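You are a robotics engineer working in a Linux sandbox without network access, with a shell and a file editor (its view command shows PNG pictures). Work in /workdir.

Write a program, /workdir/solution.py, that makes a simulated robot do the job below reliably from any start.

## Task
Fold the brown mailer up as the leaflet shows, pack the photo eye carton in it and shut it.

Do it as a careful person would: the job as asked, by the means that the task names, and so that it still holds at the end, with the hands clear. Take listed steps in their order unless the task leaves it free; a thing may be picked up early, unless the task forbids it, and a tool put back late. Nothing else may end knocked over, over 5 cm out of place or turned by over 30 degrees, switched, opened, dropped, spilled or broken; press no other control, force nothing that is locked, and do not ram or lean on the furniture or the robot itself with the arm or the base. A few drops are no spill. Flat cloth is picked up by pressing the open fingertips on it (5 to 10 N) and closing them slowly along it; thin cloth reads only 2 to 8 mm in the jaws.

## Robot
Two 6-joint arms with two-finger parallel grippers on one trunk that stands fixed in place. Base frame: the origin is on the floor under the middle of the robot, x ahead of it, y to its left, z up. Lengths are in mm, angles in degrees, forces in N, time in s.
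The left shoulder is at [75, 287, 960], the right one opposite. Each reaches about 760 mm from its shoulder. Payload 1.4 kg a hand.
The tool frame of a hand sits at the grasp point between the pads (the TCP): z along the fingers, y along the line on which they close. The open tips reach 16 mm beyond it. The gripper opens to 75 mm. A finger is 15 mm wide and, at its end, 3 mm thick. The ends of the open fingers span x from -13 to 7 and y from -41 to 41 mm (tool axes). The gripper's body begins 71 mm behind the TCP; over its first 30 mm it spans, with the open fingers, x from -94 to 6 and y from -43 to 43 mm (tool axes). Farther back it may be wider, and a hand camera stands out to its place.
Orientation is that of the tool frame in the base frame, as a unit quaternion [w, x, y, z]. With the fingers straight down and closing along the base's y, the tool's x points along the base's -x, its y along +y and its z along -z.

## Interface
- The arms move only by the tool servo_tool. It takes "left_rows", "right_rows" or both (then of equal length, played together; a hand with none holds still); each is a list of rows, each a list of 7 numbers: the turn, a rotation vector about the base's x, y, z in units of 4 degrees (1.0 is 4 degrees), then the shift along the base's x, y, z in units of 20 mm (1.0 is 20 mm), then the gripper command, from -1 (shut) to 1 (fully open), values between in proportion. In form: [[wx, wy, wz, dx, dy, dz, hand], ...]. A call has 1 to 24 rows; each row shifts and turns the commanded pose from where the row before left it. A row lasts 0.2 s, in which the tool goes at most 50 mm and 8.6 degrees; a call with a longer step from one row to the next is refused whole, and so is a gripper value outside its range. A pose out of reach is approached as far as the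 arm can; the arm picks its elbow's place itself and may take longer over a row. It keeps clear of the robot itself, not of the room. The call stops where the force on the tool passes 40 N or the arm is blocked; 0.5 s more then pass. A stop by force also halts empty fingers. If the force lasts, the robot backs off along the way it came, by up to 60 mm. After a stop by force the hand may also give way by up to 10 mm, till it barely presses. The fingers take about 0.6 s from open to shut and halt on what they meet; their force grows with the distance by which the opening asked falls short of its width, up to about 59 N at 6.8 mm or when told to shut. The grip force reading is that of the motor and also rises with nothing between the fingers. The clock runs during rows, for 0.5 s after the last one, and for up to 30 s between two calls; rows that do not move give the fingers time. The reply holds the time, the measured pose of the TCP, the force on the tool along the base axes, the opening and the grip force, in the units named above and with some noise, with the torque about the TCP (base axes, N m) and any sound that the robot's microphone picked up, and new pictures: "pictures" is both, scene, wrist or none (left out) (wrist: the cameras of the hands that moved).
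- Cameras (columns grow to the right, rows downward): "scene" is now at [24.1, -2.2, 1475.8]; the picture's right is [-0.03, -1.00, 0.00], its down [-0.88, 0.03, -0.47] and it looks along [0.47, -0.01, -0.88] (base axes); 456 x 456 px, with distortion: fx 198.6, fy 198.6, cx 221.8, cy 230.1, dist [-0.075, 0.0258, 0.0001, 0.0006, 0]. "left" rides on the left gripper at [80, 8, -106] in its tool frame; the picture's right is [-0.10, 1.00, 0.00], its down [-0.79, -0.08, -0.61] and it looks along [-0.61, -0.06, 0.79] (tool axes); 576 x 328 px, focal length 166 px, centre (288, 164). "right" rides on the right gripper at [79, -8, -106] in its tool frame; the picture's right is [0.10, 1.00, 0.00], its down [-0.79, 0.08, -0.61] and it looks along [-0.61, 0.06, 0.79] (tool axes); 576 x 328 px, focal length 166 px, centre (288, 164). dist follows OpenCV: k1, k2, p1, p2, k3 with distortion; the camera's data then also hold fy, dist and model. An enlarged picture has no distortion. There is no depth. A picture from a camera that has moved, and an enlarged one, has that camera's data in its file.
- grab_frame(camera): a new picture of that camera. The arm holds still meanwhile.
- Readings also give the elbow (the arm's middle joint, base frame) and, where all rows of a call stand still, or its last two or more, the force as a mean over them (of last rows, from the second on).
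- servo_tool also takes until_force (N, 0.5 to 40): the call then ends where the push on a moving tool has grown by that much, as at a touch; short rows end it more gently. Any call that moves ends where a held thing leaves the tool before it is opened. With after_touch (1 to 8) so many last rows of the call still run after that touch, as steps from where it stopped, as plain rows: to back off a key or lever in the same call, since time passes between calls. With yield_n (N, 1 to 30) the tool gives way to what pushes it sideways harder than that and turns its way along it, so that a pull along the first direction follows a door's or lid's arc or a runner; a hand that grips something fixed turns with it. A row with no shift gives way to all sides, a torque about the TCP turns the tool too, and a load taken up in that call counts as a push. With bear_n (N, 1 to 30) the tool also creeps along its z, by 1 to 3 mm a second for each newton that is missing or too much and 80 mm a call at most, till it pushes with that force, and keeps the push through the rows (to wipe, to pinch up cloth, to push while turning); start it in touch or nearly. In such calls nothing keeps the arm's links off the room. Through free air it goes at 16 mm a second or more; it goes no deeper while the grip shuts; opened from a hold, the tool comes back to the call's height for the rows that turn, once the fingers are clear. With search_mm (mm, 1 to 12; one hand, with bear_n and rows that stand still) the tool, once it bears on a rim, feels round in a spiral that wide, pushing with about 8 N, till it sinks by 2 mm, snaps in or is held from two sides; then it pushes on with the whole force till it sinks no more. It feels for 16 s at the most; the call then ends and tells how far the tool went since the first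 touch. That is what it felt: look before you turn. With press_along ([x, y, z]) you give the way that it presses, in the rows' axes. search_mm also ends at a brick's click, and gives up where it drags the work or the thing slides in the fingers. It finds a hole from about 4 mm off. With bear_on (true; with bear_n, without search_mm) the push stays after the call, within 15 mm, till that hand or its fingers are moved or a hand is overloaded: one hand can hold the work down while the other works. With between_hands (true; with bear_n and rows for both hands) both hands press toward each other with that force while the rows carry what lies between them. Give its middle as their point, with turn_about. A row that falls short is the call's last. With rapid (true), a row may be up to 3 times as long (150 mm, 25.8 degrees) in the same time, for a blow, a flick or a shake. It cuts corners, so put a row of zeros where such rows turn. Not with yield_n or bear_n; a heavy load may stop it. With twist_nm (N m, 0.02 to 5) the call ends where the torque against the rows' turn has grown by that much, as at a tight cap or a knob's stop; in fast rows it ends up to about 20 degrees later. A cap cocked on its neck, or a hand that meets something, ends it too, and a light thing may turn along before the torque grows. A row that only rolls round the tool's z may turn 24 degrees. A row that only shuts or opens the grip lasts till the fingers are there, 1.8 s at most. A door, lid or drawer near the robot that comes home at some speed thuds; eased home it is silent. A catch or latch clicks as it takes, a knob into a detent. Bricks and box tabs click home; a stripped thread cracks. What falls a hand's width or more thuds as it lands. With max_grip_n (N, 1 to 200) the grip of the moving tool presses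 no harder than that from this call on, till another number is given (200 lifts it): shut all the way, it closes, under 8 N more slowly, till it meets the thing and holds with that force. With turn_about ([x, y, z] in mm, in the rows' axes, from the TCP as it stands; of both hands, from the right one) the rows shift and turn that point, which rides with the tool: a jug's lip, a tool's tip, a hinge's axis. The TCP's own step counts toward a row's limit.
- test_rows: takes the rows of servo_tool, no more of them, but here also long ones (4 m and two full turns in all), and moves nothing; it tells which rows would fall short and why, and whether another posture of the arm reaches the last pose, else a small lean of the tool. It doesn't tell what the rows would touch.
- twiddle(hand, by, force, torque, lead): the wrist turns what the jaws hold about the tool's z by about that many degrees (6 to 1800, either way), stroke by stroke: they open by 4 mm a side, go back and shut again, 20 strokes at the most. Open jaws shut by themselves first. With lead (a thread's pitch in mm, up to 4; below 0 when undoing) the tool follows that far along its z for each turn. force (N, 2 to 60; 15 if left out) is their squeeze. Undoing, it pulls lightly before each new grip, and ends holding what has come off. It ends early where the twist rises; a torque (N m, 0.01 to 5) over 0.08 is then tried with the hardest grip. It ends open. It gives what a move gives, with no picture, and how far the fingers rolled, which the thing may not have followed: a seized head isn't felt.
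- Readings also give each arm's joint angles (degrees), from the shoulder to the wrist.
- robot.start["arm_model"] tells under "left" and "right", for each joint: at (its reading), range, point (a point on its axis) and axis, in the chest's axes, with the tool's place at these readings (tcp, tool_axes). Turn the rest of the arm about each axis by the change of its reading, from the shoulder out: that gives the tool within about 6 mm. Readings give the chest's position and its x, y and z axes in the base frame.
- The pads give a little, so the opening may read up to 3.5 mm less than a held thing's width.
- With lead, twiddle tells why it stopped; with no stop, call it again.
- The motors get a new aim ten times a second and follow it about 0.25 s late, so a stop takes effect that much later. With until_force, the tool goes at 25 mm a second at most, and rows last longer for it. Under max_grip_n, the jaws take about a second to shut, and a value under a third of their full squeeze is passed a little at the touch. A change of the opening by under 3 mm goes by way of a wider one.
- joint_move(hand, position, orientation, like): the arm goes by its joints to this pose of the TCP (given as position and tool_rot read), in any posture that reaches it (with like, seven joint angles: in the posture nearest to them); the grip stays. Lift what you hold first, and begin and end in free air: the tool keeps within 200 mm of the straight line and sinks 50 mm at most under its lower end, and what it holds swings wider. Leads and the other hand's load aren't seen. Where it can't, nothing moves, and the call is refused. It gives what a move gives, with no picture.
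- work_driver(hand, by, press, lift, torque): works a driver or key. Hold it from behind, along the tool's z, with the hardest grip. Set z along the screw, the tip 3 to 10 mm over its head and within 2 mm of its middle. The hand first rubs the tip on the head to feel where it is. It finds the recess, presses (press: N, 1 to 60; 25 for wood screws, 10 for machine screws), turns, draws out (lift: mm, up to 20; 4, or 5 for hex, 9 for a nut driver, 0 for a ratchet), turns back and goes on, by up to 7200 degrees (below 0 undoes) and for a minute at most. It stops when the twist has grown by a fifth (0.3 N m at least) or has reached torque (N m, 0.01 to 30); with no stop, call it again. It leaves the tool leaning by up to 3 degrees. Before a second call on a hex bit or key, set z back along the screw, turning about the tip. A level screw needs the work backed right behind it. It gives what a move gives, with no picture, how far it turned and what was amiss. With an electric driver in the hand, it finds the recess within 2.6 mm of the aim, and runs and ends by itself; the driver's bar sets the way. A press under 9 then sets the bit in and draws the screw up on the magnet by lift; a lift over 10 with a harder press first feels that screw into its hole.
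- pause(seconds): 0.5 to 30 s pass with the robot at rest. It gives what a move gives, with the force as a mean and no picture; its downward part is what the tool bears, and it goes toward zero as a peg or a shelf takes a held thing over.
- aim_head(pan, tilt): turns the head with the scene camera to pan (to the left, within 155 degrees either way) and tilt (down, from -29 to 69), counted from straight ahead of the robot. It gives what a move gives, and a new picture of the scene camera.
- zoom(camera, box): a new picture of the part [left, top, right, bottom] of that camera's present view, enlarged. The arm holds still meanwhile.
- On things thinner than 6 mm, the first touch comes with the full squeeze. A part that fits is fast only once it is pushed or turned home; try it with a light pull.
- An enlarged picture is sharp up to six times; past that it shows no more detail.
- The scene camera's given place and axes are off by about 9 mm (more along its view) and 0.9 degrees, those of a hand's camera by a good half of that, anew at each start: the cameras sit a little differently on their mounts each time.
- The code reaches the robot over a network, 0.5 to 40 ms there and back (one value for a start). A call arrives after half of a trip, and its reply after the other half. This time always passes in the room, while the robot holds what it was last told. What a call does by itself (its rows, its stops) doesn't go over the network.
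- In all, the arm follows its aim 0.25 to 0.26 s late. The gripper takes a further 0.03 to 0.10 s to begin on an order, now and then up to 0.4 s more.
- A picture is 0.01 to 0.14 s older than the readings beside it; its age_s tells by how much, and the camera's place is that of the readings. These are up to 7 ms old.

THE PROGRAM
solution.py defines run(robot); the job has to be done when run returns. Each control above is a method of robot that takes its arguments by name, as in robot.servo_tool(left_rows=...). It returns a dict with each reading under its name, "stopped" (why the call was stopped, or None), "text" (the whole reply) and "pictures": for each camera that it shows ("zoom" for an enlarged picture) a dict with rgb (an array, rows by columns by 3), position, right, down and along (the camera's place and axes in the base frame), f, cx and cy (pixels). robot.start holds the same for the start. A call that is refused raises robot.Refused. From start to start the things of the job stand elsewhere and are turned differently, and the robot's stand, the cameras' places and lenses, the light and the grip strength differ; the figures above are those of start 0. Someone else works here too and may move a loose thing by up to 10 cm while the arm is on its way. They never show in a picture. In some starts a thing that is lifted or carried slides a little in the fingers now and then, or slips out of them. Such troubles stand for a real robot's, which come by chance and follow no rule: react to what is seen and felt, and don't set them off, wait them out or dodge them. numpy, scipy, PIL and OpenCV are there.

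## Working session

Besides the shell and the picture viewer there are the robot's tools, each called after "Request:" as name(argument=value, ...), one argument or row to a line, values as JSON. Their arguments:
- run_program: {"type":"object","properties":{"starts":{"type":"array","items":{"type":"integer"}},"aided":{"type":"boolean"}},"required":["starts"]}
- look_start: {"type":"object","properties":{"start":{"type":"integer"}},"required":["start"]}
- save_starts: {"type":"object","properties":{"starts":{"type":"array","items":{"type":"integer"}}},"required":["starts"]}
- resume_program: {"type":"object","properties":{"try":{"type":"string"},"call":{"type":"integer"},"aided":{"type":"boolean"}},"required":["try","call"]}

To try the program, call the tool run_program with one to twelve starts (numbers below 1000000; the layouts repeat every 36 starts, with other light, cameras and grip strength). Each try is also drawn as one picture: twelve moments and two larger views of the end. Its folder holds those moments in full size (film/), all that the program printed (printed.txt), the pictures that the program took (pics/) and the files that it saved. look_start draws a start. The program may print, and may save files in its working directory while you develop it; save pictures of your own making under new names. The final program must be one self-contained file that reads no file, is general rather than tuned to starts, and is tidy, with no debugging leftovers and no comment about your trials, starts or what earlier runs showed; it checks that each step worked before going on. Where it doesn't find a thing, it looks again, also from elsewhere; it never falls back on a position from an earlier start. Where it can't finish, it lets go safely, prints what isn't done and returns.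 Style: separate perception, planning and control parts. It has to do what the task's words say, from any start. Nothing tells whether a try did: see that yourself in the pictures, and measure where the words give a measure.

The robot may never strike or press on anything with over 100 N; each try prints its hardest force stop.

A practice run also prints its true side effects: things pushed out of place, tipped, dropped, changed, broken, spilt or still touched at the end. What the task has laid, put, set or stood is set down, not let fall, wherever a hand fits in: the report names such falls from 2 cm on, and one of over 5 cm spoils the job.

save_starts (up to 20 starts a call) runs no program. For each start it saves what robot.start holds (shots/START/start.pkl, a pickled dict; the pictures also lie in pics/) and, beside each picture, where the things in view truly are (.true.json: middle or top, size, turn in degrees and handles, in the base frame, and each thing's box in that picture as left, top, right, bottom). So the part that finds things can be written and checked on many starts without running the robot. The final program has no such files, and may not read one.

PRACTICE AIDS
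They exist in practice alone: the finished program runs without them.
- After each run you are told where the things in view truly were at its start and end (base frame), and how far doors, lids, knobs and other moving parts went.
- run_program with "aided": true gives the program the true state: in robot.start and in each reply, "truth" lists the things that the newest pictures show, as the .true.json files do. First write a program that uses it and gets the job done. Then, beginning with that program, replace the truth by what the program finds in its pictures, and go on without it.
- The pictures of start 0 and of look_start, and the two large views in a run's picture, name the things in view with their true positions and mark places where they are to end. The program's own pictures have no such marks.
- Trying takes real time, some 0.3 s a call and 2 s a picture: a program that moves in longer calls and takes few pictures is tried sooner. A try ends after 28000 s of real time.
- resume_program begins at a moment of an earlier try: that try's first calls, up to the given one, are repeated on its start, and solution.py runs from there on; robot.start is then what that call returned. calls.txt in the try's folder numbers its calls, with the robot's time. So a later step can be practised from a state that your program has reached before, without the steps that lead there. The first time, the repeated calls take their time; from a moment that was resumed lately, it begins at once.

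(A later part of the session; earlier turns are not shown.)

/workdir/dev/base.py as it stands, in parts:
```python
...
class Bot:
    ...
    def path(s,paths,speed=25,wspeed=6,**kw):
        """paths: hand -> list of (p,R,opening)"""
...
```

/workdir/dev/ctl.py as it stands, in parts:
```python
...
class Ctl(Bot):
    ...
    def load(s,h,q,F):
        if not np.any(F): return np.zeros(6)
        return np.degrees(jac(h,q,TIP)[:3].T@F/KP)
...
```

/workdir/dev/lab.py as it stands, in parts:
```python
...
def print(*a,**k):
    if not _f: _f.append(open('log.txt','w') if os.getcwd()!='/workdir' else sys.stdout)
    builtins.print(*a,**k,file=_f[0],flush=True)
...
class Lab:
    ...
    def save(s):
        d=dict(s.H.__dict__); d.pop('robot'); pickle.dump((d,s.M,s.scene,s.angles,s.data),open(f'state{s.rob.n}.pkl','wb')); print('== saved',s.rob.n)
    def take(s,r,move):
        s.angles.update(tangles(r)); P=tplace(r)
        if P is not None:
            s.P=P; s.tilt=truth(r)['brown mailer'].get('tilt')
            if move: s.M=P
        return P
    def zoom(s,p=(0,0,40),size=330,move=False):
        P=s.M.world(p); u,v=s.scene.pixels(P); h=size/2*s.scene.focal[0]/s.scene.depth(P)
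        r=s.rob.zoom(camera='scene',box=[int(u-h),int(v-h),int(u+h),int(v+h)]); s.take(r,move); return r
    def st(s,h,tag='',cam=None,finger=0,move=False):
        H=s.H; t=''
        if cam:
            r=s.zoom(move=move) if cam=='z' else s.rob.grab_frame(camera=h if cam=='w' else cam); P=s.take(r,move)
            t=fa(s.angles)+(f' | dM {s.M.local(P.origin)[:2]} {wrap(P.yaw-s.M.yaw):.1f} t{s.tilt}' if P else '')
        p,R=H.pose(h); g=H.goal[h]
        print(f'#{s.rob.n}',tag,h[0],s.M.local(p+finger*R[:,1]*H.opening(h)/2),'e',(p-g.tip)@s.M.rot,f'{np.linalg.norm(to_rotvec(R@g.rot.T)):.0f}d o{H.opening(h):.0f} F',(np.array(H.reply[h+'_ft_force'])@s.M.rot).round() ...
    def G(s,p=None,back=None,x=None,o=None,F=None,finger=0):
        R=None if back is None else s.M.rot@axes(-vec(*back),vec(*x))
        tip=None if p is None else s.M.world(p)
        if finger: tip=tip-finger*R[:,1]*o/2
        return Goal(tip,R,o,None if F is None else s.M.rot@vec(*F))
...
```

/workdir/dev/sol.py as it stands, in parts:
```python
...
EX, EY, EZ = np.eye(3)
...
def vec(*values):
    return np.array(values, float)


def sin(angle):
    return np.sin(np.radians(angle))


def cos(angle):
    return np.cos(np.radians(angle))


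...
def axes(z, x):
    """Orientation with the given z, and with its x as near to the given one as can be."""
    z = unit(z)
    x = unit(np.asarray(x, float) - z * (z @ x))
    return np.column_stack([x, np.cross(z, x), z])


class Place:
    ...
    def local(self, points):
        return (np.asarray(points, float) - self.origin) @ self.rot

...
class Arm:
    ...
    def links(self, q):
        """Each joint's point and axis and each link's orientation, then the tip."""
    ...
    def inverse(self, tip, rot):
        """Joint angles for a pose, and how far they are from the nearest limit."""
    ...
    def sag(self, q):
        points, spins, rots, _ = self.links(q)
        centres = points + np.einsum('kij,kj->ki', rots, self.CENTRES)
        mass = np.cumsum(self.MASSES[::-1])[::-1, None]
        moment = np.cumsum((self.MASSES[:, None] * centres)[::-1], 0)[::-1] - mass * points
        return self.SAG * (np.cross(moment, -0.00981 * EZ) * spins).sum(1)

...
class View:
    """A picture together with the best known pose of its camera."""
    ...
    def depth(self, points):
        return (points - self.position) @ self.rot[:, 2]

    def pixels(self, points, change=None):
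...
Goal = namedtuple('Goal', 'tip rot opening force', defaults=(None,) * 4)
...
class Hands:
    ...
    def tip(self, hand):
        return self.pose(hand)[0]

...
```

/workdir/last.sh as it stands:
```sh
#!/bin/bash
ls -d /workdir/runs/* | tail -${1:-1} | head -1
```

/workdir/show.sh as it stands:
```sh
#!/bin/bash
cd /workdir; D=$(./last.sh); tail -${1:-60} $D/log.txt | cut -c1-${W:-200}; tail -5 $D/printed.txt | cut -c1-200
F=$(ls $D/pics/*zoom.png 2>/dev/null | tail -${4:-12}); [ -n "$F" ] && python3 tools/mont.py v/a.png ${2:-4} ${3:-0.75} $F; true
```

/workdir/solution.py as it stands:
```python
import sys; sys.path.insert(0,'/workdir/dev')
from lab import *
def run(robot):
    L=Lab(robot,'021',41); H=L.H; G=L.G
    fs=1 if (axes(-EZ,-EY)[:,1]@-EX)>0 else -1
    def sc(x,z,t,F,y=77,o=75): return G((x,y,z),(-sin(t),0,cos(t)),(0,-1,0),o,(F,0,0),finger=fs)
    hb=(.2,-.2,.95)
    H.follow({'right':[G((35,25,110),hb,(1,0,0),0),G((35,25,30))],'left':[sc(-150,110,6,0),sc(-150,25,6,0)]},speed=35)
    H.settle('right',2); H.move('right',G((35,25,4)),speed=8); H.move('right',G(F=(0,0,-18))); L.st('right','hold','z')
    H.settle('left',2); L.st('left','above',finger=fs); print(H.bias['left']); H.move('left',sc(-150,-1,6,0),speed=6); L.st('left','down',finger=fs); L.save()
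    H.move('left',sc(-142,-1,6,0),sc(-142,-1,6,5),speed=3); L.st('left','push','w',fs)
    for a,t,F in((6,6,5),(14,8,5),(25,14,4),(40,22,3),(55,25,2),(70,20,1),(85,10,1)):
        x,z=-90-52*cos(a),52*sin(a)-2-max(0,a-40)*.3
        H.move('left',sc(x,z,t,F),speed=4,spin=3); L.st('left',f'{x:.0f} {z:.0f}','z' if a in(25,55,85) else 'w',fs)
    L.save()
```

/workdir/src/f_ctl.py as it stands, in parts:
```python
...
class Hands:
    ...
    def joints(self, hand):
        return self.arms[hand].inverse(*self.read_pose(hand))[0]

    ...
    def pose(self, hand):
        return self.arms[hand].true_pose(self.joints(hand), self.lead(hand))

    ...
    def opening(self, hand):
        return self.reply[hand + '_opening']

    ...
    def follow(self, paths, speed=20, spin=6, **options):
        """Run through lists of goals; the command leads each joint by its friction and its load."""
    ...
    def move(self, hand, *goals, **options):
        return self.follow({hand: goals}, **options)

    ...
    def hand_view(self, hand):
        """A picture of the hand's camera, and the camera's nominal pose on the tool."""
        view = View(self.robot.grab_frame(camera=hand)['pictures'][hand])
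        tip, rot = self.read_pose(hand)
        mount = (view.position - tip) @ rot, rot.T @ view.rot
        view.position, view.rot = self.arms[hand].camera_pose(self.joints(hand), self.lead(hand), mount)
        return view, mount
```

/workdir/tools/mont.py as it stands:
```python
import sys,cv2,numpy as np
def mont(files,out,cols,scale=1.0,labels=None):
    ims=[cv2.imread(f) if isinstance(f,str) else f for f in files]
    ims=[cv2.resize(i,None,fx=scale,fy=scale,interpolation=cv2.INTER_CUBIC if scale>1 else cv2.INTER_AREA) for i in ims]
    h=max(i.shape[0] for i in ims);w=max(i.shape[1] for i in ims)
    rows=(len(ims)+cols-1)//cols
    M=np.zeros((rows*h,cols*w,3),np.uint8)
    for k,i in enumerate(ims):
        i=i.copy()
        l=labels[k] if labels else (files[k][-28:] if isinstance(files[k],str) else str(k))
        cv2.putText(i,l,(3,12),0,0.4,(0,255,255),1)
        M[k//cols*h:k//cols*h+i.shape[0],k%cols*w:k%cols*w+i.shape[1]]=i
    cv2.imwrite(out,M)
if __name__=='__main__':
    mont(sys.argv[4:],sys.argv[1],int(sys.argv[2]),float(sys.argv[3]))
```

```bash
cd /workdir; ls runs; for r in 013 014 015; do echo == $r; cat runs/${r}_*/solution.py | tail -22 | cut -c1-220; cat runs/${r}_*/log.txt 2>/dev/null | head -40 | cut -c1-150; done
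```

```text
002_start1
003_start3
004_start3
005_start3
006_start5
007_start8
008_start4
009_start8
010_start8
011_start8
012_start8
013_start8
014_start8
015_start8
016_start8
017_start16
017_start5
018_start16
019_start16
020_start16
021_start14
022_start14
023_start14
== 013
    RL=M.ori([0.6,0,-1],[0,-1,0])
    b.track({'left':[(M.p(-60,0,60),RL,0)]})
    b.track({'left':[(M.p(-60,0,8),RL,0)]},speed=8)
    b.to('left',F=[0,0,-18]);b.st('left',M)
    def rep(t):
        r=b.r;print(t,'finger',M.inv(b.tip('right')-b.R('right')@[0,r['right_opening']/2,0]),M.R.T@r['right_ft_force'],sa(r))
    tilt=40;F=7
    RR=M.ori([-sd(tilt),0,-cd(tilt)],[0,-1,0])
    o=75; c=RR@[0,o/2,0]
    b.to('right',M.p(212,0,40)+c,RR,o,[0,0,0])
    b.to('right',M.p(212,0,2)+c,speed=8)
    b.to('right',M.p(200,0,1)+c,speed=3)
    b.to('right',F=M.d(-F,0,0),pictures='wrist');rep('push')
    for x,z,F in ((200,15,7),(198,25,6),(195,35,5),(190,42,4),(180,45,3),(165,45,2),(150,40,1),(135,35,1)):
        r=b.to('right',M.p(x,0,z)+c,F=M.d(-F,0,0),speed=4,pictures='wrist');rep((x,z))
        if x in(190,150): b.zoom(M.p(150,0,30),250)
    b.save()
    b.to('right',M.p(215,0,40)+c,F=[0,0,0],pictures='wrist');rep('released')
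    for t in (2,10):
        b.note(robot.pause(seconds=t)); print(sa(b.note(robot.grab_frame(camera='right'))))
    b.save()
    b.zoom(M.p(150,0,30),250)
#3  l tip [-63.2  -5.2   8.9] e [-3.2 -5.2  0.9] 1.6deg F [ 0.1 -0.7 18.3]  | [394.0, -58.0, 731.0] -69.0 t0 @5.8
push finger [200.5   0.8   7.5] [ 5.3 -3.   1.8]  | [394.0, -57.0, 731.0] -69.0 t0 @12.2
(200, 15) finger [168.9  -5.1  22.3] [ 1.6  3.4 -1.7]  | [394.0, -57.0, 731.0] -69.0 t0 @13.6
(198, 25) finger [167.5  -6.8  28.8] [ 2.8  5.1 -1.9]  | [394.0, -57.0, 731.0] -69.0 t0 @14.7
(195, 35) finger [168.1  -4.3  37.8] [ 4.7  6.9 -2. ]  | [394.0, -57.0, 731.0] -69.0 t0 @15.9
(190, 42) finger [167.5  -6.1  45.7] [ 4.1  5.3 -2.4]  | [394.0, -57.0, 731.0] -69.0 t0 @17.0
(180, 45) finger [161.2  -3.1  45.8] [ 3.9  7.9 -2.1]  | [394.0, -57.0, 731.0] -69.0 t0 @18.4
(165, 45) finger [152.6  -3.5  44.3] [ 3.6  6.3 -2.1]  | [394.0, -57.0, 731.0] -69.0 t0 @19.8
(150, 40) finger [142.1  -3.3  37.9] [ 3.   5.8 -2.2]  | [394.0, -57.0, 731.0] -69.0 t0 @21.1
(135, 35) finger [129.1  -4.1  32.7] [ 3.3  6.1 -1.6]  | [394.0, -57.0, 731.0] -69.0 t0 @22.5
saved 17
released finger [215.5   3.6  40.7] [-3.7 -6.7  1.6]  | [394.0, -57.0, 731.0] -69.0 t0 @24.1
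 | [394.0, -57.0, 731.0] -69.0 t0 @None
 | [394.0, -57.0, 731.0] -69.0 t0 @None
saved 22
== 014
from ctl import *
def run(robot):
    b=Ctl(robot); M=tframe(robot.start)
    RL=M.ori([0.6,0,-1],[0,-1,0])
    b.track({'left':[(M.p(-60,0,60),RL,0)]})
    b.track({'left':[(M.p(-60,0,8),RL,0)]},speed=8)
    b.to('left',F=[0,0,-22]);b.st('left',M)
    def rep(t):
        r=b.r;print(t,'finger',M.inv(b.tip('right')-b.R('right')@[0,r['right_opening']/2,0]),M.R.T@r['right_ft_force'],sa(r))
    def go(x,z,tilt,Fx,Fz=0,o=75,**kw):
        RR=M.ori([-sd(tilt),0,-cd(tilt)],[0,-1,0])
        b.to('right',M.p(x,-10,z)+RR@[0,o/2,0],RR,o,M.d(-Fx,0,Fz),**kw)
    go(210,40,15,0);go(210,1,15,0,speed=8);go(200,0,15,0,speed=3);go(200,0,15,9,-2,pictures='wrist');rep('push')
    for x,z,t,F in ((200,18,15,9),(198,28,25,8),(195,36,35,7),(190,42,45,6),(180,45,50,4),(165,45,50,2),(150,40,50,1),(135,35,50,1)):
        go(x,z,t,F,speed=5,pictures='wrist');rep((x,z))
        if x in(190,150): b.zoom(M.p(150,0,30),250)
    b.save()
    go(215,40,50,0,pictures='wrist');rep('released')
    for t in (2,10):
        b.note(robot.pause(seconds=t)); print(sa(b.note(robot.grab_frame(camera='right'))))
    b.save()
    b.zoom(M.p(150,0,30),250)
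#3  l tip [-65.2  -7.9   6.7] e [-5.2 -7.9 -1.3] 2.1deg F [-0.6 -1.6 22.5]  | [393.0, -56.0, 731.0] -69.0 t0 @6.2
push finger [199.7 -12.1   1.3] [8.4 2.8 1.9]  | [393.0, -56.0, 731.0] -69.0 t0 @12.7
(200, 18) finger [171.2 -15.3  17.2] [ 0.9  1.8 -1.8] Rt=1 Ri=1 | [393.0, -56.0, 731.0] -69.0 t0 @14.1
(198, 28) finger [156.1 -18.   33.9] [-3.  -6.5  1.2] Rt=1 Ri=1 | [393.0, -56.0, 731.0] -69.0 t0 @15.4
(195, 36) finger [161.6 -16.   42.8] [-2.3 -5.9  1. ] Rt=1 Ri=1 | [393.0, -56.0, 731.0] -69.0 t0 @16.6
(190, 42) finger [164.7 -12.8  48.8] [-3.9 -7.3  0.2] Rt=1 Ri=1 | [393.0, -56.0, 731.0] -69.0 t0 @17.7
(180, 45) finger [165.  -12.8  48.9] [-4.6 -6.3  0.5] Rt=1 Ri=1 | [393.0, -56.0, 731.0] -69.0 t0 @18.7
(165, 45) finger [156.  -14.6  45.1] [ 4.2  6.4 -2.4] Rt=1 Ri=1 | [393.0, -56.0, 731.0] -69.0 t0 @20.1
(150, 40) finger [145.  -13.5  38. ] [ 4.6  5.4 -2.1] Rt=1 Ri=1 | [393.0, -56.0, 731.0] -69.0 t0 @21.5
(135, 35) finger [131.5 -14.7  32. ] [ 3.8  5.9 -2.8] Rt=1 Ri=1 | [393.0, -56.0, 731.0] -69.0 t0 @22.9
saved 17
IK! right [ -4.5  70.8  48.2  88.2  46.3 -36.6] -0.18599463284391504
IK! right [ -6.2  74.4  40.9  93.3  47.  -38.6] -5.321906089038123
released finger [227.6  14.8  30.3] [-4.  -6.1  1.1] Rt=1 Ri=1 | [393.0, -56.0, 731.0] -69.0 t0 @24.4
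Rt=1 Ri=1 | [393.0, -56.0, 731.0] -69.0 t0 @None
Rt=1 Ri=1 | [393.0, -56.0, 731.0] -69.0 t0 @None
saved 22
== 015
        r=b.r;print(t,'finger',fin(),M.R.T@r['right_ft_force'],{k:v for k,v in angs(r).items() if k in('Ro','Rt','Ri')})
    def go(x,z,tilt,Fx,Fz=0,o=75,**kw):
        RR=M.ori([-sd(tilt),0,-cd(tilt)],[0,-1,0])
        b.to('right',M.p(x,-10,z)+RR@[0,o/2,0],RR,o,M.d(-Fx,0,Fz),**kw)
    for t0 in (20,8,20,30):
        go(210,30,t0,0);go(210,1,t0,0,speed=8);go(200,0,t0,0,speed=3);go(200,0,t0,9,0,pictures='wrist');rep('push')
        ok=True
        for z in (4,8,12,16,20,24,28):
            go(200,z,t0,9,speed=4,pictures='wrist');rep((z))
            if fin()[0]<182: ok=False;break
        if ok: break
        go(200,30,t0,0)
    b.save()
    for x,z,t,F in ((196,32,30,7),(195,36,35,6),(190,42,45,5),(180,45,45,4),(165,45,45,2),(150,40,45,1),(135,35,45,1)):
        go(x,z,t,F,speed=3,wspeed=2,pictures='wrist');rep((x,z))
        if x in(190,150): b.zoom(M.p(150,0,30),250)
    b.save()
    go(205,40,40,0,pictures='wrist');rep('released')
    for t in (2,10):
        b.note(robot.pause(seconds=t)); print(sa(b.note(robot.grab_frame(camera='right'))))
    b.save()
    b.zoom(M.p(150,0,30),250)
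#3  l tip [-64.6  -7.2   7.1] e [-4.6 -7.2 -0.9] 1.9deg F [-0.3 -1.4 22. ]  | [394.0, -57.0, 731.0] -69.0 t0 @6.2
push finger [199.5 -11.5   2.5] [ 8.  -1.7  1.4] {'Ro': -0.0, 'Rt': 0.0, 'Ri': 0.0}
4 finger [199.3 -11.1   2.8] [ 9.3  1.4 -1.5] {'Ro': -0.0, 'Rt': 0.0, 'Ri': 0.0}
8 finger [199.2 -11.2   3.2] [ 9.1 -0.6 -1.9] {'Ro': 0.1, 'Rt': 0.0, 'Ri': 0.0}
12 finger [199.3 -11.3   7. ] [ 8.3 -0.5 -2.3] {'Ro': 1.3, 'Rt': 0.5, 'Ri': 0.4}
16 finger [161.6 -19.7  14.7] [ 0.2  5.6 -1.9] {'Ro': 0.6, 'Rt': 1.2, 'Ri': 1.2}
push finger [199.8 -11.1   0.9] [8.9 2.  0.4] {'Ro': 0.5, 'Rt': 1.2, 'Ri': 1.2}
4 finger [199.7 -11.2   1.2] [10.   2.8 -0.5] {'Ro': 0.5, 'Rt': 1.2, 'Ri': 1.2}
8 finger [199.5 -11.3   4.8] [ 9.   0.4 -2.5] {'Ro': 2.3, 'Rt': 1.2, 'Ri': 1.2}
12 finger [198.8 -11.3  10.4] [ 8.5  0.2 -2. ] {'Ro': 2.8, 'Rt': 3.9, 'Ri': 3.5}
16 finger [198.1 -11.5  14.4] [ 8.1  0.4 -1. ] {'Ro': 2.8, 'Rt': 6.0, 'Ri': 5.6}
20 finger [197.9 -11.6  17.4] [ 7.2 -0.1 -2. ] {'Ro': 3.9, 'Rt': 6.7, 'Ri': 6.2}
24 finger [196.8 -11.5  22.6] [ 6.9 -0.2 -1.9] {'Ro': 4.9, 'Rt': 8.5, 'Ri': 7.9}
28 finger [194.9 -11.8  27.5] [ 7.7  3.9 -1.1] {'Ro': 6.1, 'Rt': 10.1, 'Ri': 9.4}
saved 23
(196, 32) finger [190.  -11.   34.9] [ 2.  -5.8  2. ] {'Ro': 6.6, 'Rt': 13.3, 'Ri': 12.7}
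(195, 36) finger [189.1 -10.5  38.3] [ 1.2 -5.6  1.9] {'Ro': 8.0, 'Rt': 13.2, 'Ri': 12.7}
(190, 42) finger [188.   -9.1  43.5] [-0.7 -6.6  1.4] {'Ro': 9.9, 'Rt': 13.0, 'Ri': 12.4}
(180, 45) finger [176.7 -13.9  43.5] [ 8.8  6.6 -1.6] {'Ro': 14.3, 'Rt': 13.0, 'Ri': 12.1}
(165, 45) finger [174.  -13.8  44.4] [8.7 3.6 0. ] {'Ro': 13.4, 'Rt': 16.0, 'Ri': 14.2}
(150, 40) finger [157.2 -12.7  35.8] [ 5.2  4.  -1.2] {'Ro': 16.6, 'Rt': 24.8, 'Ri': 8.1}
(135, 35) finger [144. -14.  25.] [ 4.9  5.3 -2.5] {'Ro': 20.7, 'Rt': 21.0, 'Ri': 5.4}
saved 32
released finger [204.6  -8.4  40.5] [-4.3 -5.2  0.9] {'Ro': 6.7, 'Rt': 11.2, 'Ri': 1.1}
Ro=7 Rt=11 Ri=1 | [393.0, -56.0, 731.0] -69.0 t0 @None
Ro=7 Rt=11 Ri=1 | [393.0, -56.0, 731.0] -69.0 t0 @None
saved 37
```

```bash
cd /workdir; cat > solution.py <<'E'
import sys; sys.path.insert(0,'/workdir/dev')
from lab import *
def run(robot):
    L=Lab(robot,'023',52); H=L.H; G=L.G
    fs=1 if (axes(-EZ,-EY)[:,1]@-EX)>0 else -1
    def sc(x,z,t,F,Fz=0,y=77,o=75): return G((x,y,z),(-sin(t),0,cos(t)),(0,-1,0),o,(F,0,Fz),finger=fs)
    def fin(): p,R=H.pose('left'); return L.M.local(p+fs*R[:,1]*H.opening('left')/2)
    for t in (0,5):
      for F in (3,6,9):
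        for sp in (1.5,10):
            H.move('left',sc(-150,12,t,0),sc(-150,-1,t,0,-2),speed=6)
            H.move('left',sc(-142,-1,t,0,-2),sc(-142,-1,t,F,-1),speed=3); a=fin(); Fa=np.array(H.reply['left_ft_force'])@L.M.rot
            H.move('left',sc(-142,9,t,F,0),speed=sp); b=fin()
            r=L.rob.grab_frame(camera='left'); P=L.take(r,False)
            print(t,F,sp,a,Fa.round(),b,'LB',L.angles['left back ear'],'B',L.angles['back'],L.M.local(P.origin)[:2] if P else '')
            H.move('left',sc(-142,20,t,0),sc(-132,20,t,0),sc(-132,1,t,0,-2),sc(-132,15,t,0),speed=8)
E
```

```text
(no output)
```

Request:
resume_program(
  try="runs/023_start14",
  call=52,
  aided=true,
)

```text
start 14: the program ran to its end; ended at 158 s after 60 calls; force stops 0; side effects: mailer is still touched; picture: runs/024_start14/film.png
truly, at the start (base frame, mm): brown mailer middle [382.0, 86.0, 731.0], turned -81.0 degrees; photo eye carton middle [549.0, -175.0, 743.0], turned 117.0 degrees; brown mailer inside top [386.0, 86.0, 733.0], turned -81.0 degrees; brown mailer left front ear middle [283.0, 185.0, 731.0], turned to -0.0 degrees (shut 90.0, open 0.0); brown mailer front wall middle [301.0, 72.0, 731.0], turned to 0.0 degrees (shut 90.0, open 0.0); brown mailer left outer wall middle [363.0, 204.0, 731.0], turned to -0.0 degrees (shut 90.0, open 0.0); brown mailer left wall top middle [358.0, 233.0, 731.0], turned to 0.0 degrees (shut 90.0, open 0.0); brown mailer left inner wall middle [353.0, 262.0, 731.0], turned to 0.0 degrees (shut 90.0, open 0.0); brown mailer left back ear middle [444.0, 212.0, 731.0], turned to 0.0 degrees (shut 90.0, open 0.0); brown mailer back wall middle [465.0, 99.0, 731.0], turned to -0.0 degrees (shut 90.0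, open 0.0); brown mailer right front ear middle [321.0, -41.0, 731.0], turned to -0.0 degrees (shut 90.0, open 0.0); brown mailer right outer wall middle [402.0, -33.0, 731.0], turned to -0.0 degrees (shut 90.0, open 0.0); brown mailer left lid wing middle [529.0, 212.0, 731.0], turned to 0.0 degrees (shut 90.0, open 0.0); brown mailer right wall top middle [407.0, -62.0, 731.0], turned to 0.0 degrees (shut 90.0, open 0.0); brown mailer right back ear middle [482.0, -14.0, 731.0], turned to 0.0 degrees (shut 90.0, open 0.0); brown mailer lid middle [545.0, 112.0, 731.0], turned to -0.0 degrees (shut 90.0, open 0.0)
truly, at the end (base frame, mm): brown mailer middle [384.0, 84.0, 731.0], turned -82.0 degrees; brown mailer inside top [388.0, 84.0, 733.0], turned -82.0 degrees; brown mailer left back ear middle [450.0, 208.0, 732.0], turned to 0.0 degrees (shut 90.0, open 0.0); brown mailer back wall middle [467.0, 95.0, 731.0], turned to 0.0 degrees (shut 90.0, open 0.0); brown mailer left outer wall middle [368.0, 203.0, 732.0], turned to 0.0 degrees (shut 90.0, open 0.0); brown mailer right outer wall middle [401.0, -35.0, 732.0], turned to 0.1 degrees (shut 90.0, open 0.0); brown mailer left wall top middle [364.0, 232.0, 732.0], turned to -0.0 degrees (shut 90.0, open 0.0); brown mailer right back ear middle [481.0, -19.0, 732.0], turned to 0.1 degrees (shut 90.0, open 0.0); brown mailer left lid wing middle [535.0, 206.0, 732.0], turned to 0.0 degrees (shut 90.0, open 0.0); brown mailer left inner wall middle [360.0, 261.0, 732.0], turned to -0.0 degrees (shut 90.0, open 0.0); brown mailer front wall middle [302.0, 72.0, 732.0], turned to 0.1 degrees (shut 90.0, open 0.0); brown mailer right wall top middle [405.0, -65.0, 732.0], turned to -0.0 degrees (shut 90.0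, open 0.0); brown mailer right front ear middle [319.0, -41.0, 732.0], turned to 0.0 degrees (shut 90.0, open 0.0); brown mailer right inner wall middle [409.0, -94.0, 732.0], turned to -0.0 degrees (shut 90.0, open 0.0); brown mailer lid middle [547.0, 106.0, 732.0], turned to -0.0 degrees (shut 90.0, open 0.0); brown mailer left front ear middle [288.0, 186.0, 732.0], turned to -0.0 degrees (shut 90.0, open 0.0)
truly, parts that move: brown mailer left front ear turns from 90 (shut) to 0 (open) degrees: -0 at the start, -0 to -0 on the way, -0 at the end; brown mailer front wall turns from 90 (shut) to 0 (open) degrees: 0 at the start, 0 to 0.1 on the way, 0.1 at the end; brown mailer left outer wall turns from 90 (shut) to 0 (open) degrees: -0 at the start, -0 to 0.1 on the way, 0 at the end; brown mailer left wall top turns from 90 (shut) to 0 (open) degrees: 0 at the start, 0 to 0 on the way, -0 at the end; brown mailer left inner wall turns from 90 (shut) to 0 (open) degrees: 0 at the start, 0 to 0 on the way, -0 at the end; brown mailer left back ear turns from 90 (shut) to 0 (open) degrees: 0 at the start, -0.1 to 7.4 on the way, 0 at the end; brown mailer back wall turns from 90 (shut) to 0 (open) degrees: -0 at the start, -0 to 0.1 on the way, 0 at the end; brown mailer right front ear turns from 90 (shut) to 0 (open) degrees: -0 at the start, -0 to -0 on the way, 0 at the end
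```

```bash
cd /workdir; ./show.sh 40 4 0.75
```

```text
0 3 1.5 [-136.5   72.3    1.8] [-2. -4.  1.] [-131.7   75.9    5.3] LB 0.0 B 0.0 [0. 0.]
0 3 10 [-141.2   75.     1.2] [-3. -3.  1.] [-138.    75.6    4. ] LB 0.1 B 0.0 [ 0.2 -0. ]
0 6 1.5 [-137.2   74.5    1.7] [-3.  1.  2.] [-116.2   75.1    6.9] LB 0.0 B 0.0 [0.2 0.2]
0 6 10 [-136.4   73.3    1.8] [-3. -1.  2.] [-125.4   77.5    6.1] LB 0.0 B 0.0 [0.2 0.2]
0 9 1.5 [-138.4   73.8    1.4] [-7. -5.  2.] [-137.    76.3    4.6] LB 3.4 B 0.1 [1.1 0.4]
0 9 10 [-136.2   75.2    0.8] [-8. -2.  1.] [-136.6   75.9    5.1] LB 4.0 B 0.1 [1.6 1. ]
5 3 1.5 [-149.4   70.6   -1.2] [-3. -1.  1.] [-139.    69.2    4.6] LB 5.4 B 0.1 [1.6 1. ]
5 3 10 [-145.4   72.3   -1. ] [-3. -2.  2.] [-138.4   72.1    5.4] LB 3.6 B 0.0 [1.6 1. ]
5 6 1.5 [-140.3   70.3   -0.9] [-4. -2.  3.] [-137.7   70.7    2.7] LB 3.3 B 0.0 [1.6 1. ]
5 6 10 [-143.1   70.6   -1.1] [-6. -0.  3.] [-137.8   70.8    5.5] LB 6.6 B 0.0 [1.6 1.2]
5 9 1.5 [-136.5   71.7   -0.6] [-7. -2.  0.] [-135.3   72.3    6.6] LB 7.4 B 0.0 [2.  1.3]
5 9 10 [-138.2   70.1   -0.9] [-5. -1.  2.] [-135.9   70.4    4.9] LB 5.5 B 0.0 [2.  1.3]
```

```bash
cd /workdir
cat > solution.py <<'E'
import sys; sys.path.insert(0,'/workdir/dev')
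from lab import *
def run(robot):
    L=Lab(robot,'023',52); H=L.H; G=L.G
    fs=1 if (axes(-EZ,-EY)[:,1]@-EX)>0 else -1
    def sc(x,z,t,F,Fz=0,y=80,o=75): return G((x,y,z),(-sin(t),0,cos(t)),(0,-1,0),o,(F,0,Fz),finger=fs)
    H.move('left',sc(-150,-1,6,0,-2),sc(-142,-1,6,0,-2),sc(-142,-1,6,6,-1),speed=3); L.st('left','push',None,fs)
    def arc(a,t,F): return sc(-90-52*cos(a),52*sin(a)-max(0,a-30)*.3,t,F)
    H.move('left',arc(10,6,6),arc(20,8,5),speed=5); L.st('left','20','w',fs)
    for a,t,F in((32,16,4),(45,22,2),(60,22,1),(75,15,1),(88,5,1)):
        H.move('left',arc(a,t,F),speed=4,spin=3); L.st('left',f'{a}','z' if a in(45,88) else 'w',fs)
    L.save()
    # pinch
    def pin(th,lean,o,r=(24,32),x=-90):
        y=56.5+r[0]*cos(th)-r[1]*sin(th); z=1.5+r[0]*sin(th)+r[1]*cos(th)
        return G((x,y,z),(0,-sin(lean),cos(lean)),(0,-1,0),o,(0,0,0))
    H.move('left',G((-91,80,33),(0,0,1),(0,-1,0),40,(0,0,0),finger=fs),G((-91,80,28),(0,0,1),(0,-1,0),12,(0,0,0),finger=fs),pin(0,0,0,(24,25)),speed=8); H.move('left',Goal()); L.st('left','pinched','z'); print(H.reply['left_grasp_force'])
    L.save()
    for th,lean in((20,10),(40,22),(60,33),(80,40)):
        H.move('left',pin(th,lean,0,(24,25)),speed=4,spin=3); L.st('left',f'{th}','z')
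    L.save()
E
```

```text
(no output)
```

Request:
resume_program(
  try="runs/023_start14",
  call=52,
  aided=true,
)

```text
start 14: the program ran to its end; ended at 91 s after 24 calls; force stops 0; side effects: mailer is still touched; picture: runs/025_start14/film.png
truly, at the start (base frame, mm): brown mailer middle [382.0, 86.0, 731.0], turned -81.0 degrees; photo eye carton middle [549.0, -175.0, 743.0], turned 117.0 degrees; brown mailer inside top [386.0, 86.0, 733.0], turned -81.0 degrees; brown mailer left front ear middle [283.0, 185.0, 731.0], turned to -0.0 degrees (shut 90.0, open 0.0); brown mailer front wall middle [301.0, 72.0, 731.0], turned to 0.0 degrees (shut 90.0, open 0.0); brown mailer left outer wall middle [363.0, 204.0, 731.0], turned to -0.0 degrees (shut 90.0, open 0.0); brown mailer left wall top middle [358.0, 233.0, 731.0], turned to 0.0 degrees (shut 90.0, open 0.0); brown mailer left inner wall middle [353.0, 262.0, 731.0], turned to 0.0 degrees (shut 90.0, open 0.0); brown mailer left back ear middle [444.0, 212.0, 731.0], turned to 0.0 degrees (shut 90.0, open 0.0); brown mailer back wall middle [465.0, 99.0, 731.0], turned to -0.0 degrees (shut 90.0, open 0.0); brown mailer right front ear middle [321.0, -41.0, 731.0], turned to -0.0 degrees (shut 90.0, open 0.0); brown mailer right outer wall middle [402.0, -33.0, 731.0], turned to -0.0 degrees (shut 90.0, open 0.0); brown mailer left lid wing middle [529.0, 212.0, 731.0], turned to 0.0 degrees (shut 90.0, open 0.0); brown mailer right wall top middle [407.0, -62.0, 731.0], turned to 0.0 degrees (shut 90.0, open 0.0); brown mailer right back ear middle [482.0, -14.0, 731.0], turned to 0.0 degrees (shut 90.0, open 0.0); brown mailer lid middle [545.0, 112.0, 731.0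], turned to -0.0 degrees (shut 90.0, open 0.0)
truly, at the end (base frame, mm): brown mailer middle [383.0, 85.0, 731.0], turned -81.0 degrees; photo eye carton middle [549.0, -175.0, 743.0], turned 117.0 degrees; brown mailer inside top [387.0, 86.0, 733.0], turned -81.0 degrees; brown mailer left outer wall middle [363.0, 204.0, 732.0], turned to 0.0 degrees (shut 90.0, open 0.0); brown mailer left wall top middle [358.0, 233.0, 732.0], turned to -0.0 degrees (shut 90.0, open 0.0); brown mailer back wall middle [465.0, 99.0, 731.0], turned to 0.0 degrees (shut 90.0, open 0.0); brown mailer left back ear middle [445.0, 212.0, 733.0], turned to 2.7 degrees (shut 90.0, open 0.0); brown mailer right outer wall middle [402.0, -33.0, 731.0], turned to 0.0 degrees (shut 90.0, open 0.0); brown mailer left inner wall middle [354.0, 262.0, 732.0], turned to -0.0 degrees (shut 90.0, open 0.0); brown mailer right back ear middle [482.0, -14.0, 732.0], turned to 0.0 degrees (shut 90.0, open 0.0); brown mailer left front ear middle [283.0, 185.0, 732.0], turned to -0.0 degrees (shut 90.0, open 0.0); brown mailer front wall middle [301.0, 72.0, 732.0], turned to 0.0 degrees (shut 90.0, open 0.0); brown mailer right wall top middle [407.0, -62.0, 732.0], turned to -0.0 degrees (shut 90.0, open 0.0); brown mailer right front ear middle [321.0, -41.0, 732.0], turned to 0.0 degrees (shut 90.0, open 0.0); brown mailer right inner wall middle [412.0, -91.0, 732.0], turned to -0.0 degrees (shut 90.0, open 0.0); brown mailer lid middle [545.0, 112.0, 732.0], turned to -0.0 degrees (shut 90.0, open 0.0)
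truly, parts that move: brown mailer left front ear turns from 90 (shut) to 0 (open) degrees: -0 at the start, -0 to -0 on the way, -0 at the end; brown mailer front wall turns from 90 (shut) to 0 (open) degrees: 0 at the start, 0 to 0 on the way, 0 at the end; brown mailer left outer wall turns from 90 (shut) to 0 (open) degrees: -0 at the start, -0 to -0 on the way, 0 at the end; brown mailer left wall top turns from 90 (shut) to 0 (open) degrees: 0 at the start, 0 to 0 on the way, -0 at the end; brown mailer left inner wall turns from 90 (shut) to 0 (open) degrees: 0 at the start, 0 to 0 on the way, -0 at the end; brown mailer left back ear turns from 90 (shut) to 0 (open) degrees: 0 at the start, 0 to 18.3 on the way, 2.7 at the end; brown mailer back wall turns from 90 (shut) to 0 (open) degrees: -0 at the start, -0 to -0 on the way, 0 at the end; brown mailer right front ear turns from 90 (shut) to 0 (open) degrees: -0 at the start, -0 to -0 on the way, 0 at the end
```

```bash
cd /workdir; ./show.sh 40 4 0.75
```

```text
#53 push l [-140.3   73.    -1. ] e [ 1.7 -6.9  0.2] 1d o75 F [-5. -4.  0.] 
#55 20 l [-138.6   73.4   16.1] e [ 0.3 -6.3 -1.7] 1d o75 F [-1.  5. -2.] LB=18 | dM [0.2 0.2] 0.0 t0
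#57 32 l [-117.1   78.6   27.6] e [16.4 -1.6  2.6] 3d o75 F [ 2.  5. -2.] LB=3 | dM [0.2 0.2] 0.0 t0
#59 45 l [-120.1   76.1   32.6] e [ 6.5 -4.1  1. ] 1d o75 F [ 1.  6. -2.] LB=3 | dM [0.2 0.2] 0.0 t0
#61 60 l [-109.7   76.3   38. ] e [ 5.9 -3.6  2.9] 2d o75 F [-2. -4. -1.] LB=3 | dM [0.2 0.2] 0.0 t0
#63 75 l [-98.   78.2  37.5] e [ 5.2 -2.   1.6] 1d o75 F [-3. -7.  1.] LB=3 | dM [0.2 0.2] 0.0 t0
#65 88 l [-84.2  78.4  36. ] e [ 7.5 -1.8  2.5] 2d o75 F [-3. -5.  0.] LB=3 | dM [0.2 0.2] 0.0 t0
== saved 65
#68 pinched l [-92.2  76.5  24.6] e [-2.2 -4.  -1.9] 1d o0 F [-2. -1. -1.] LB=3 | dM [0.2 0.2] 0.0 t0
40.7
== saved 68
#70 20 l [-92.6  62.6  30.6] e [-2.6 -7.9 -2.6] 2d o0 F [ 1.  4. -1.] LB=3 | dM [0.2 0.2] 0.0 t0
#72 40 l [-92.8  51.9  33.4] e [-2.8 -6.9 -2.7] 2d o0 F [ 1.  3. -2.] LB=3 | dM [0.2 0.2] 0.0 t0
   #73 ! None the left forearm leant on something, up to 10 N
#74 60 l [-97.   47.4  36.5] e [-7.   0.6  1.7] 2d o0 F [-0.  4. -2.] LB=3 | dM [0.2 0.2] 0.0 t0
   #75 ! None the left forearm leant on something, up to 19 N
#76 80 l [-93.8  29.8  29.9] e [-3.8 -6.3  0.4] 1d o0 F [ 0.  1. -0.] LB=3 | dM [0.2 0.2] 0.0 t0
== saved 76
```

View /workdir/v/a.png

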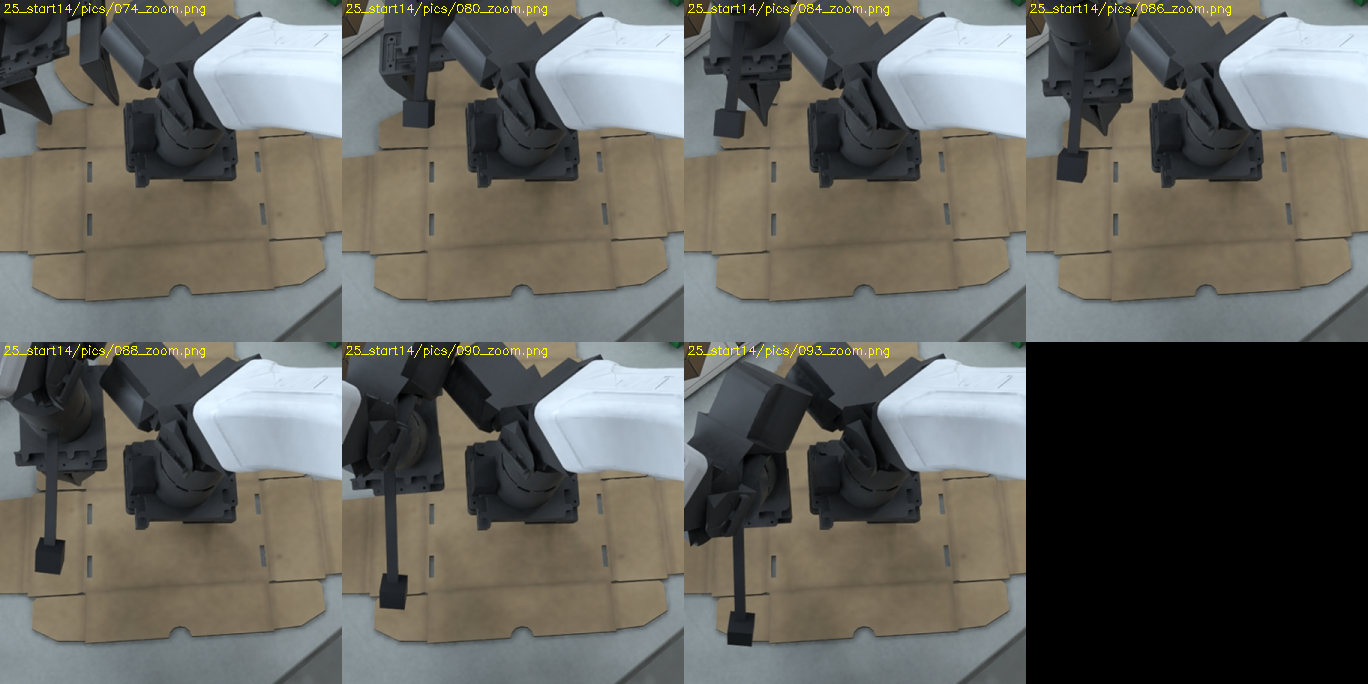

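```bash
cd /workdir; ls runs/025_start14/film | head -30; python3 -c "
import cv2,glob
for f in sorted(glob.glob('runs/025_start14/film/*.png'))[:1]: print(f,cv2.imread(f).shape)
print(cv2.imread('runs/025_start14/film.png').shape)"
```

```text
00_72s.png
01_72s.png
02_78s.png
03_78s.png
04_78s.png
05_85s.png
06_85s.png
07_91s.png
08_91s.png
09_91s.png
10_91s.png
11_91s.png
runs/025_start14/film/00_72s.png (400, 640, 3)
(1000, 1280, 3)
```

View /workdir/runs/025_start14/film.png

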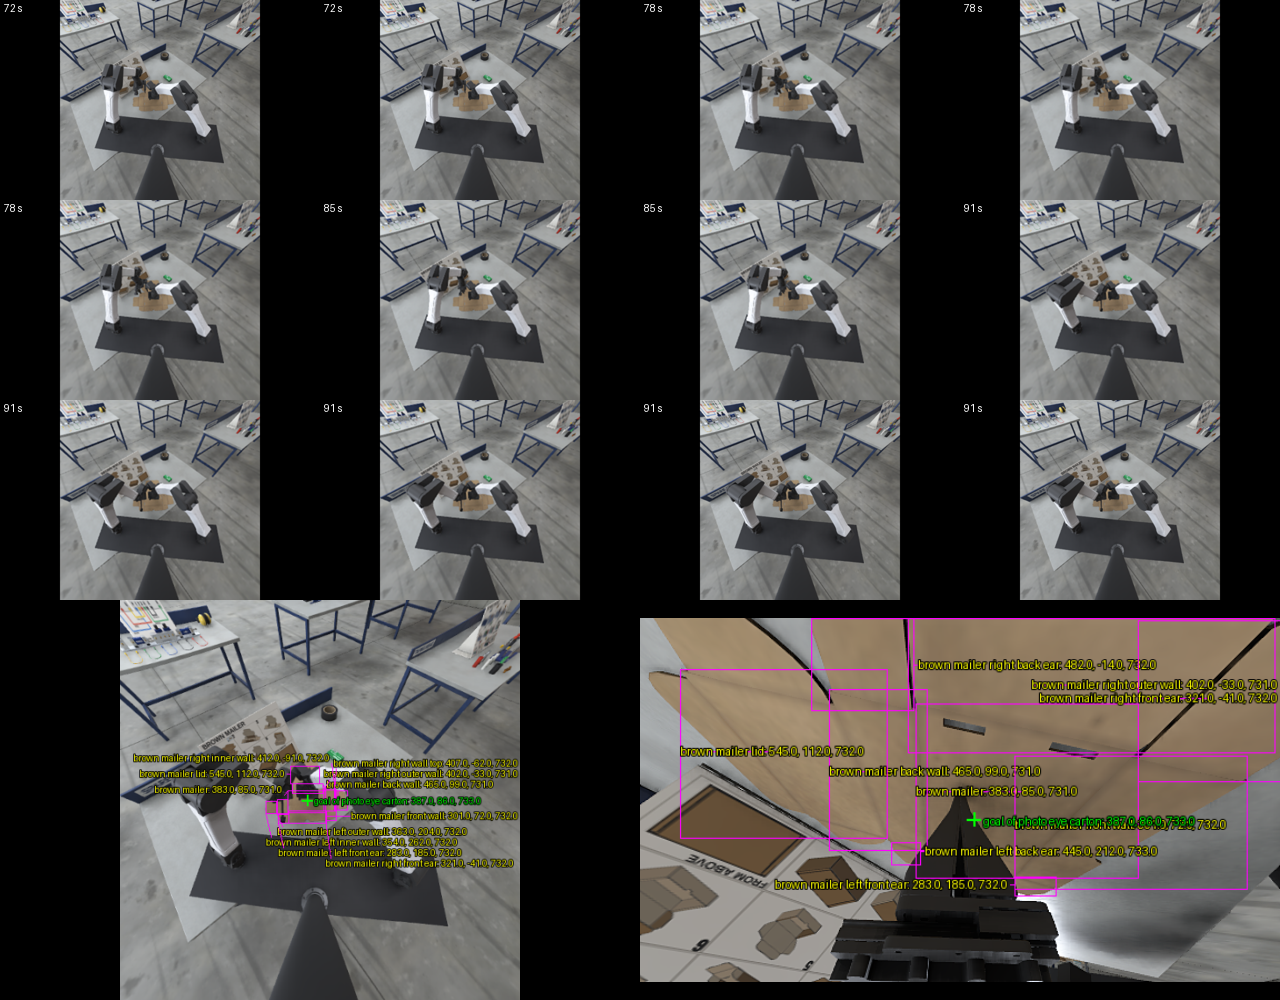

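```bash
cd /workdir; cat > solution.py <<'E'
import sys; sys.path.insert(0,'/workdir/dev')
from lab import *
def run(robot):
    L=Lab(robot,'021',41); H=L.H; G=L.G
    out=[]
    def shot(cam):
        if cam=='z':
            P=H.tip('right')-H.pose('right')[1][:,2]*170; u,v=L.scene.pixels(P); h=260*L.scene.focal[0]/L.scene.depth(P)
            pic=L.rob.zoom(camera='scene',box=[int(max(u-h,0)),int(max(v-h,0)),int(min(u+h,455)),int(min(v+h,455))])['pictures']['zoom']; v=View(pic)
        else: v,_=H.hand_view('left')
        out.append((v.rgb,v.position,v.rot,v.focal,v.centre,H.joints('right'),H.arms['right']))
    # left camera looks toward the right arm from the side
    H.follow({'right':[Goal(vec(430,-300,900),axes(-EZ,-EX),75)],'left':[Goal(vec(430,150,950),axes(vec(0,-.5,-.85),-EY*-1),0)]},speed=35)
    H.move('left',Goal(vec(450,20,1050),axes(vec(0,-1,-.5),EZ*-1+EY*0)),speed=30)
    shot('l'); shot('z')
    H.move('right',Goal(vec(470,-170,950),axes(vec(0,1,-.3),EZ),75),speed=30); shot('z')
    H.move('right',Goal(vec(470,-170,950),axes(vec(0,1,-.3),-EX),75),speed=30); shot('z')
    pickle.dump(out,open('views.pkl','wb'))
E
python3 - <<'E'
import sys; sys.path.insert(0,'/workdir/dev')
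from lab import *
d,M,sc,_,_=pickle.load(open('/workdir/runs/021_start14/state41.pkl','rb'))
a=d['arms']['left']; b=d['arms']['right']; print(a.shoulder,b.shoulder)
for x in (EZ,-EZ,EX,-EX): print(x,a.inverse(vec(450,20,1050),axes(vec(0,-1,-.5),x)))
print(a.inverse(vec(430,150,950),axes(vec(0,-.5,-.85),EY)))
for x in (EZ,-EZ,EX,-EX): print(x,b.inverse(vec(470,-170,950),axes(vec(0,1,-.3),x)))
E
```

```text
[ 60.  300.1 960.2] [  60.  -299.9  960.2]
[0. 0. 1.] (array([ 14. ,  22.6,  91.4,  40.1,  29.8, 119.2]), np.float64(-1.173014757957958))
[-0. -0. -1.] (array([ 19.3,  22.7,  74.5,  49.3,  32.4, -51.9]), np.float64(30.42844924553423))
[1. 0. 0.] (array([  18.7,   11.9,   97.5,   38. ,   32.1, -142.9]), np.float64(-24.895270913803643))
[-1. -0. -0.] (array([15.1, 32.9, 67.3, 52.2, 30.3, 31.1]), np.float64(28.279828055226595))
(array([ 14.5,  22.1,  82.2,  67.4,  60.6, -73.3]), np.float64(20.636858030781923))
[0. 0. 1.] (array([-8. , 48.3, 80.9, 75.6, 18.5, 64. ]), np.float64(12.397921098160737))
[-0. -0. -1.] (array([  -4.5,   38.1,   77.5,   79. ,   17.3, -105.2]), np.float64(9.02503013749596))
[1. 0. 0.] (array([ -7. ,  34.2,  94.8,  73. ,  18.1, 157. ]), np.float64(-38.967693600393915))
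[-1. -0. -0.] (array([ -5.6,  53.1,  61.1,  83.8,  17.6, -18.9]), np.float64(4.1612871953747685))
```

Request:
resume_program(
  try="runs/021_start14",
  call=41,
  aided=true,
)

```text
start 14: the program ran to its end; ended at 75 s after 8 calls; force stops 0; side effects: none; picture: runs/026_start14/film.png
truly, at the start (base frame, mm): brown mailer middle [382.0, 86.0, 731.0], turned -81.0 degrees; photo eye carton middle [549.0, -175.0, 743.0], turned 117.0 degrees; brown mailer inside top [386.0, 86.0, 733.0], turned -81.0 degrees; brown mailer left front ear middle [283.0, 185.0, 731.0], turned to -0.0 degrees (shut 90.0, open 0.0); brown mailer front wall middle [301.0, 72.0, 731.0], turned to 0.0 degrees (shut 90.0, open 0.0); brown mailer left outer wall middle [363.0, 204.0, 731.0], turned to -0.0 degrees (shut 90.0, open 0.0); brown mailer left wall top middle [358.0, 233.0, 731.0], turned to 0.0 degrees (shut 90.0, open 0.0); brown mailer left inner wall middle [353.0, 262.0, 731.0], turned to 0.0 degrees (shut 90.0, open 0.0); brown mailer left back ear middle [444.0, 212.0, 731.0], turned to 0.0 degrees (shut 90.0, open 0.0); brown mailer back wall middle [465.0, 99.0, 731.0], turned to -0.0 degrees (shut 90.0, open 0.0); brown mailer right front ear middle [321.0, -41.0, 731.0], turned to -0.0 degrees (shut 90.0, open 0.0); brown mailer right outer wall middle [402.0, -33.0, 731.0], turned to -0.0 degrees (shut 90.0, open 0.0); brown mailer left lid wing middle [529.0, 212.0, 731.0], turned to 0.0 degrees (shut 90.0, open 0.0); brown mailer right wall top middle [407.0, -62.0, 731.0], turned to 0.0 degrees (shut 90.0, open 0.0); brown mailer right back ear middle [482.0, -14.0, 731.0], turned to 0.0 degrees (shut 90.0, open 0.0); brown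 mailer lid middle [545.0, 112.0, 731.0], turned to -0.0 degrees (shut 90.0, open 0.0)
truly, at the end (base frame, mm): brown mailer middle [382.0, 86.0, 731.0], turned -81.0 degrees; photo eye carton middle [549.0, -175.0, 743.0], turned 117.0 degrees; brown mailer inside top [386.0, 86.0, 733.0], turned -81.0 degrees; brown mailer right inner wall middle [412.0, -91.0, 731.0], turned to 0.0 degrees (shut 90.0, open 0.0); brown mailer right wall top middle [407.0, -62.0, 731.0], turned to 0.0 degrees (shut 90.0, open 0.0); brown mailer right outer wall middle [402.0, -33.0, 731.0], turned to -0.0 degrees (shut 90.0, open 0.0); brown mailer right back ear middle [482.0, -14.0, 731.0], turned to 0.0 degrees (shut 90.0, open 0.0); brown mailer right front ear middle [321.0, -41.0, 731.0], turned to -0.0 degrees (shut 90.0, open 0.0); brown mailer right lid wing middle [562.0, 13.0, 731.0], turned to 0.0 degrees (shut 90.0, open 0.0); limit switch carton middle [686.0, -49.0, 743.0], turned 48.0 degrees; brown mailer back wall middle [465.0, 99.0, 731.0], turned to -0.0 degrees (shut 90.0, open 0.0); brown mailer lid middle [545.0, 112.0, 731.0], turned to -0.0 degrees (shut 90.0, open 0.0); brown mailer front wall middle [301.0, 72.0, 731.0], turned to 0.0 degrees (shut 90.0, open 0.0); brown mailer left back ear middle [444.0, 212.0, 731.0], turned to 0.0 degrees (shut 90.0, open 0.0); brown mailer left outer wall middle [363.0, 204.0, 731.0], turned to -0.0 degrees (shut 90.0, open 0.0); brown mailer tuck flap middle [621.0, 125.0, 731.0], turned to -0.0 degrees (shut 90.0, open 0.0)
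truly, parts that move: brown mailer left front ear turns from 90 (shut) to 0 (open) degrees: -0 at the start, -0 to -0 on the way, -0 at the end; brown mailer front wall turns from 90 (shut) to 0 (open) degrees: 0 at the start, 0 to 0 on the way, 0 at the end; brown mailer left outer wall turns from 90 (shut) to 0 (open) degrees: -0 at the start, -0 to -0 on the way, -0 at the end; brown mailer left wall top turns from 90 (shut) to 0 (open) degrees: 0 at the start, 0 to 0 on the way, 0 at the end; brown mailer left inner wall turns from 90 (shut) to 0 (open) degrees: 0 at the start, 0 to 0 on the way, 0 at the end; brown mailer left back ear turns from 90 (shut) to 0 (open) degrees: 0 at the start, 0 to 0 on the way, 0 at the end; brown mailer back wall turns from 90 (shut) to 0 (open) degrees: -0 at the start, -0 to -0 on the way, -0 at the end; brown mailer right front ear turns from 90 (shut) to 0 (open) degrees: -0 at the start, -0 to -0 on the way, -0 at the end
```

```bash
cd /workdir; cat $(./last.sh)/log.txt; cat > tools/armfit.py <<'E'
import sys; sys.path.insert(0,'/workdir/dev'); sys.path.insert(0,'/workdir/tools')
from lab import *
from mont import mont
V=pickle.load(open(glob.glob('/workdir/runs/026*/views.pkl')[0],'rb'))
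ims=[]
for rgb,pos,rot,f,c,q,arm in V:
    s=2 if rgb.shape[1]>500 else 1.5
    im=cv2.resize(np.clip(255*(rgb[...,::-1]/255.)**.6,0,255).astype(np.uint8),None,fx=s,fy=s,interpolation=cv2.INTER_CUBIC)
    def px(p): v=(p-pos)@rot; return ((c+f*v[:2]/v[2])+.5)*s, f[0]/v[2]*s
    qq=q+arm.errors[:6]+arm.sag(q)
    pts,spins,rots,tip=arm.links(qq); sh=arm.errors[12:15]
    if hasattr(arm,'spheres'):
        C,R=arm.spheres(qq)
        for p,r in zip(C,R):
            if (p-pos)@rot[:,2]>50: u,k=px(p+sh); cv2.circle(im,tuple(u.astype(int)),int(r*k),(0,255,0),1)
    for i in (2,3,4):
        u,k=px(pts[i]+sh)
        for ax,col in zip(rots[i].T,((0,0,255),(0,255,0),(255,0,0))):
            for t in (50,100): w,_=px(pts[i]+sh+ax*t); cv2.line(im,tuple(u.astype(int)),tuple(w.astype(int)),col,1); cv2.circle(im,tuple(w.astype(int)),2,col,-1)
    cv2.circle(im,tuple(px(tip+sh)[0].astype(int)),3,(0,255,255),-1)
    ims.append(im if s<2 else im[:,230:914])
mont(ims,'/workdir/v/a.png',2,1,labels='abcd')
E
python3 tools/armfit.py
```

```text
   IK! 1 [362.6  -3.8 180.5] [-3.3 48.8 52.3 91.4 77.8 14.2] -3.4
```

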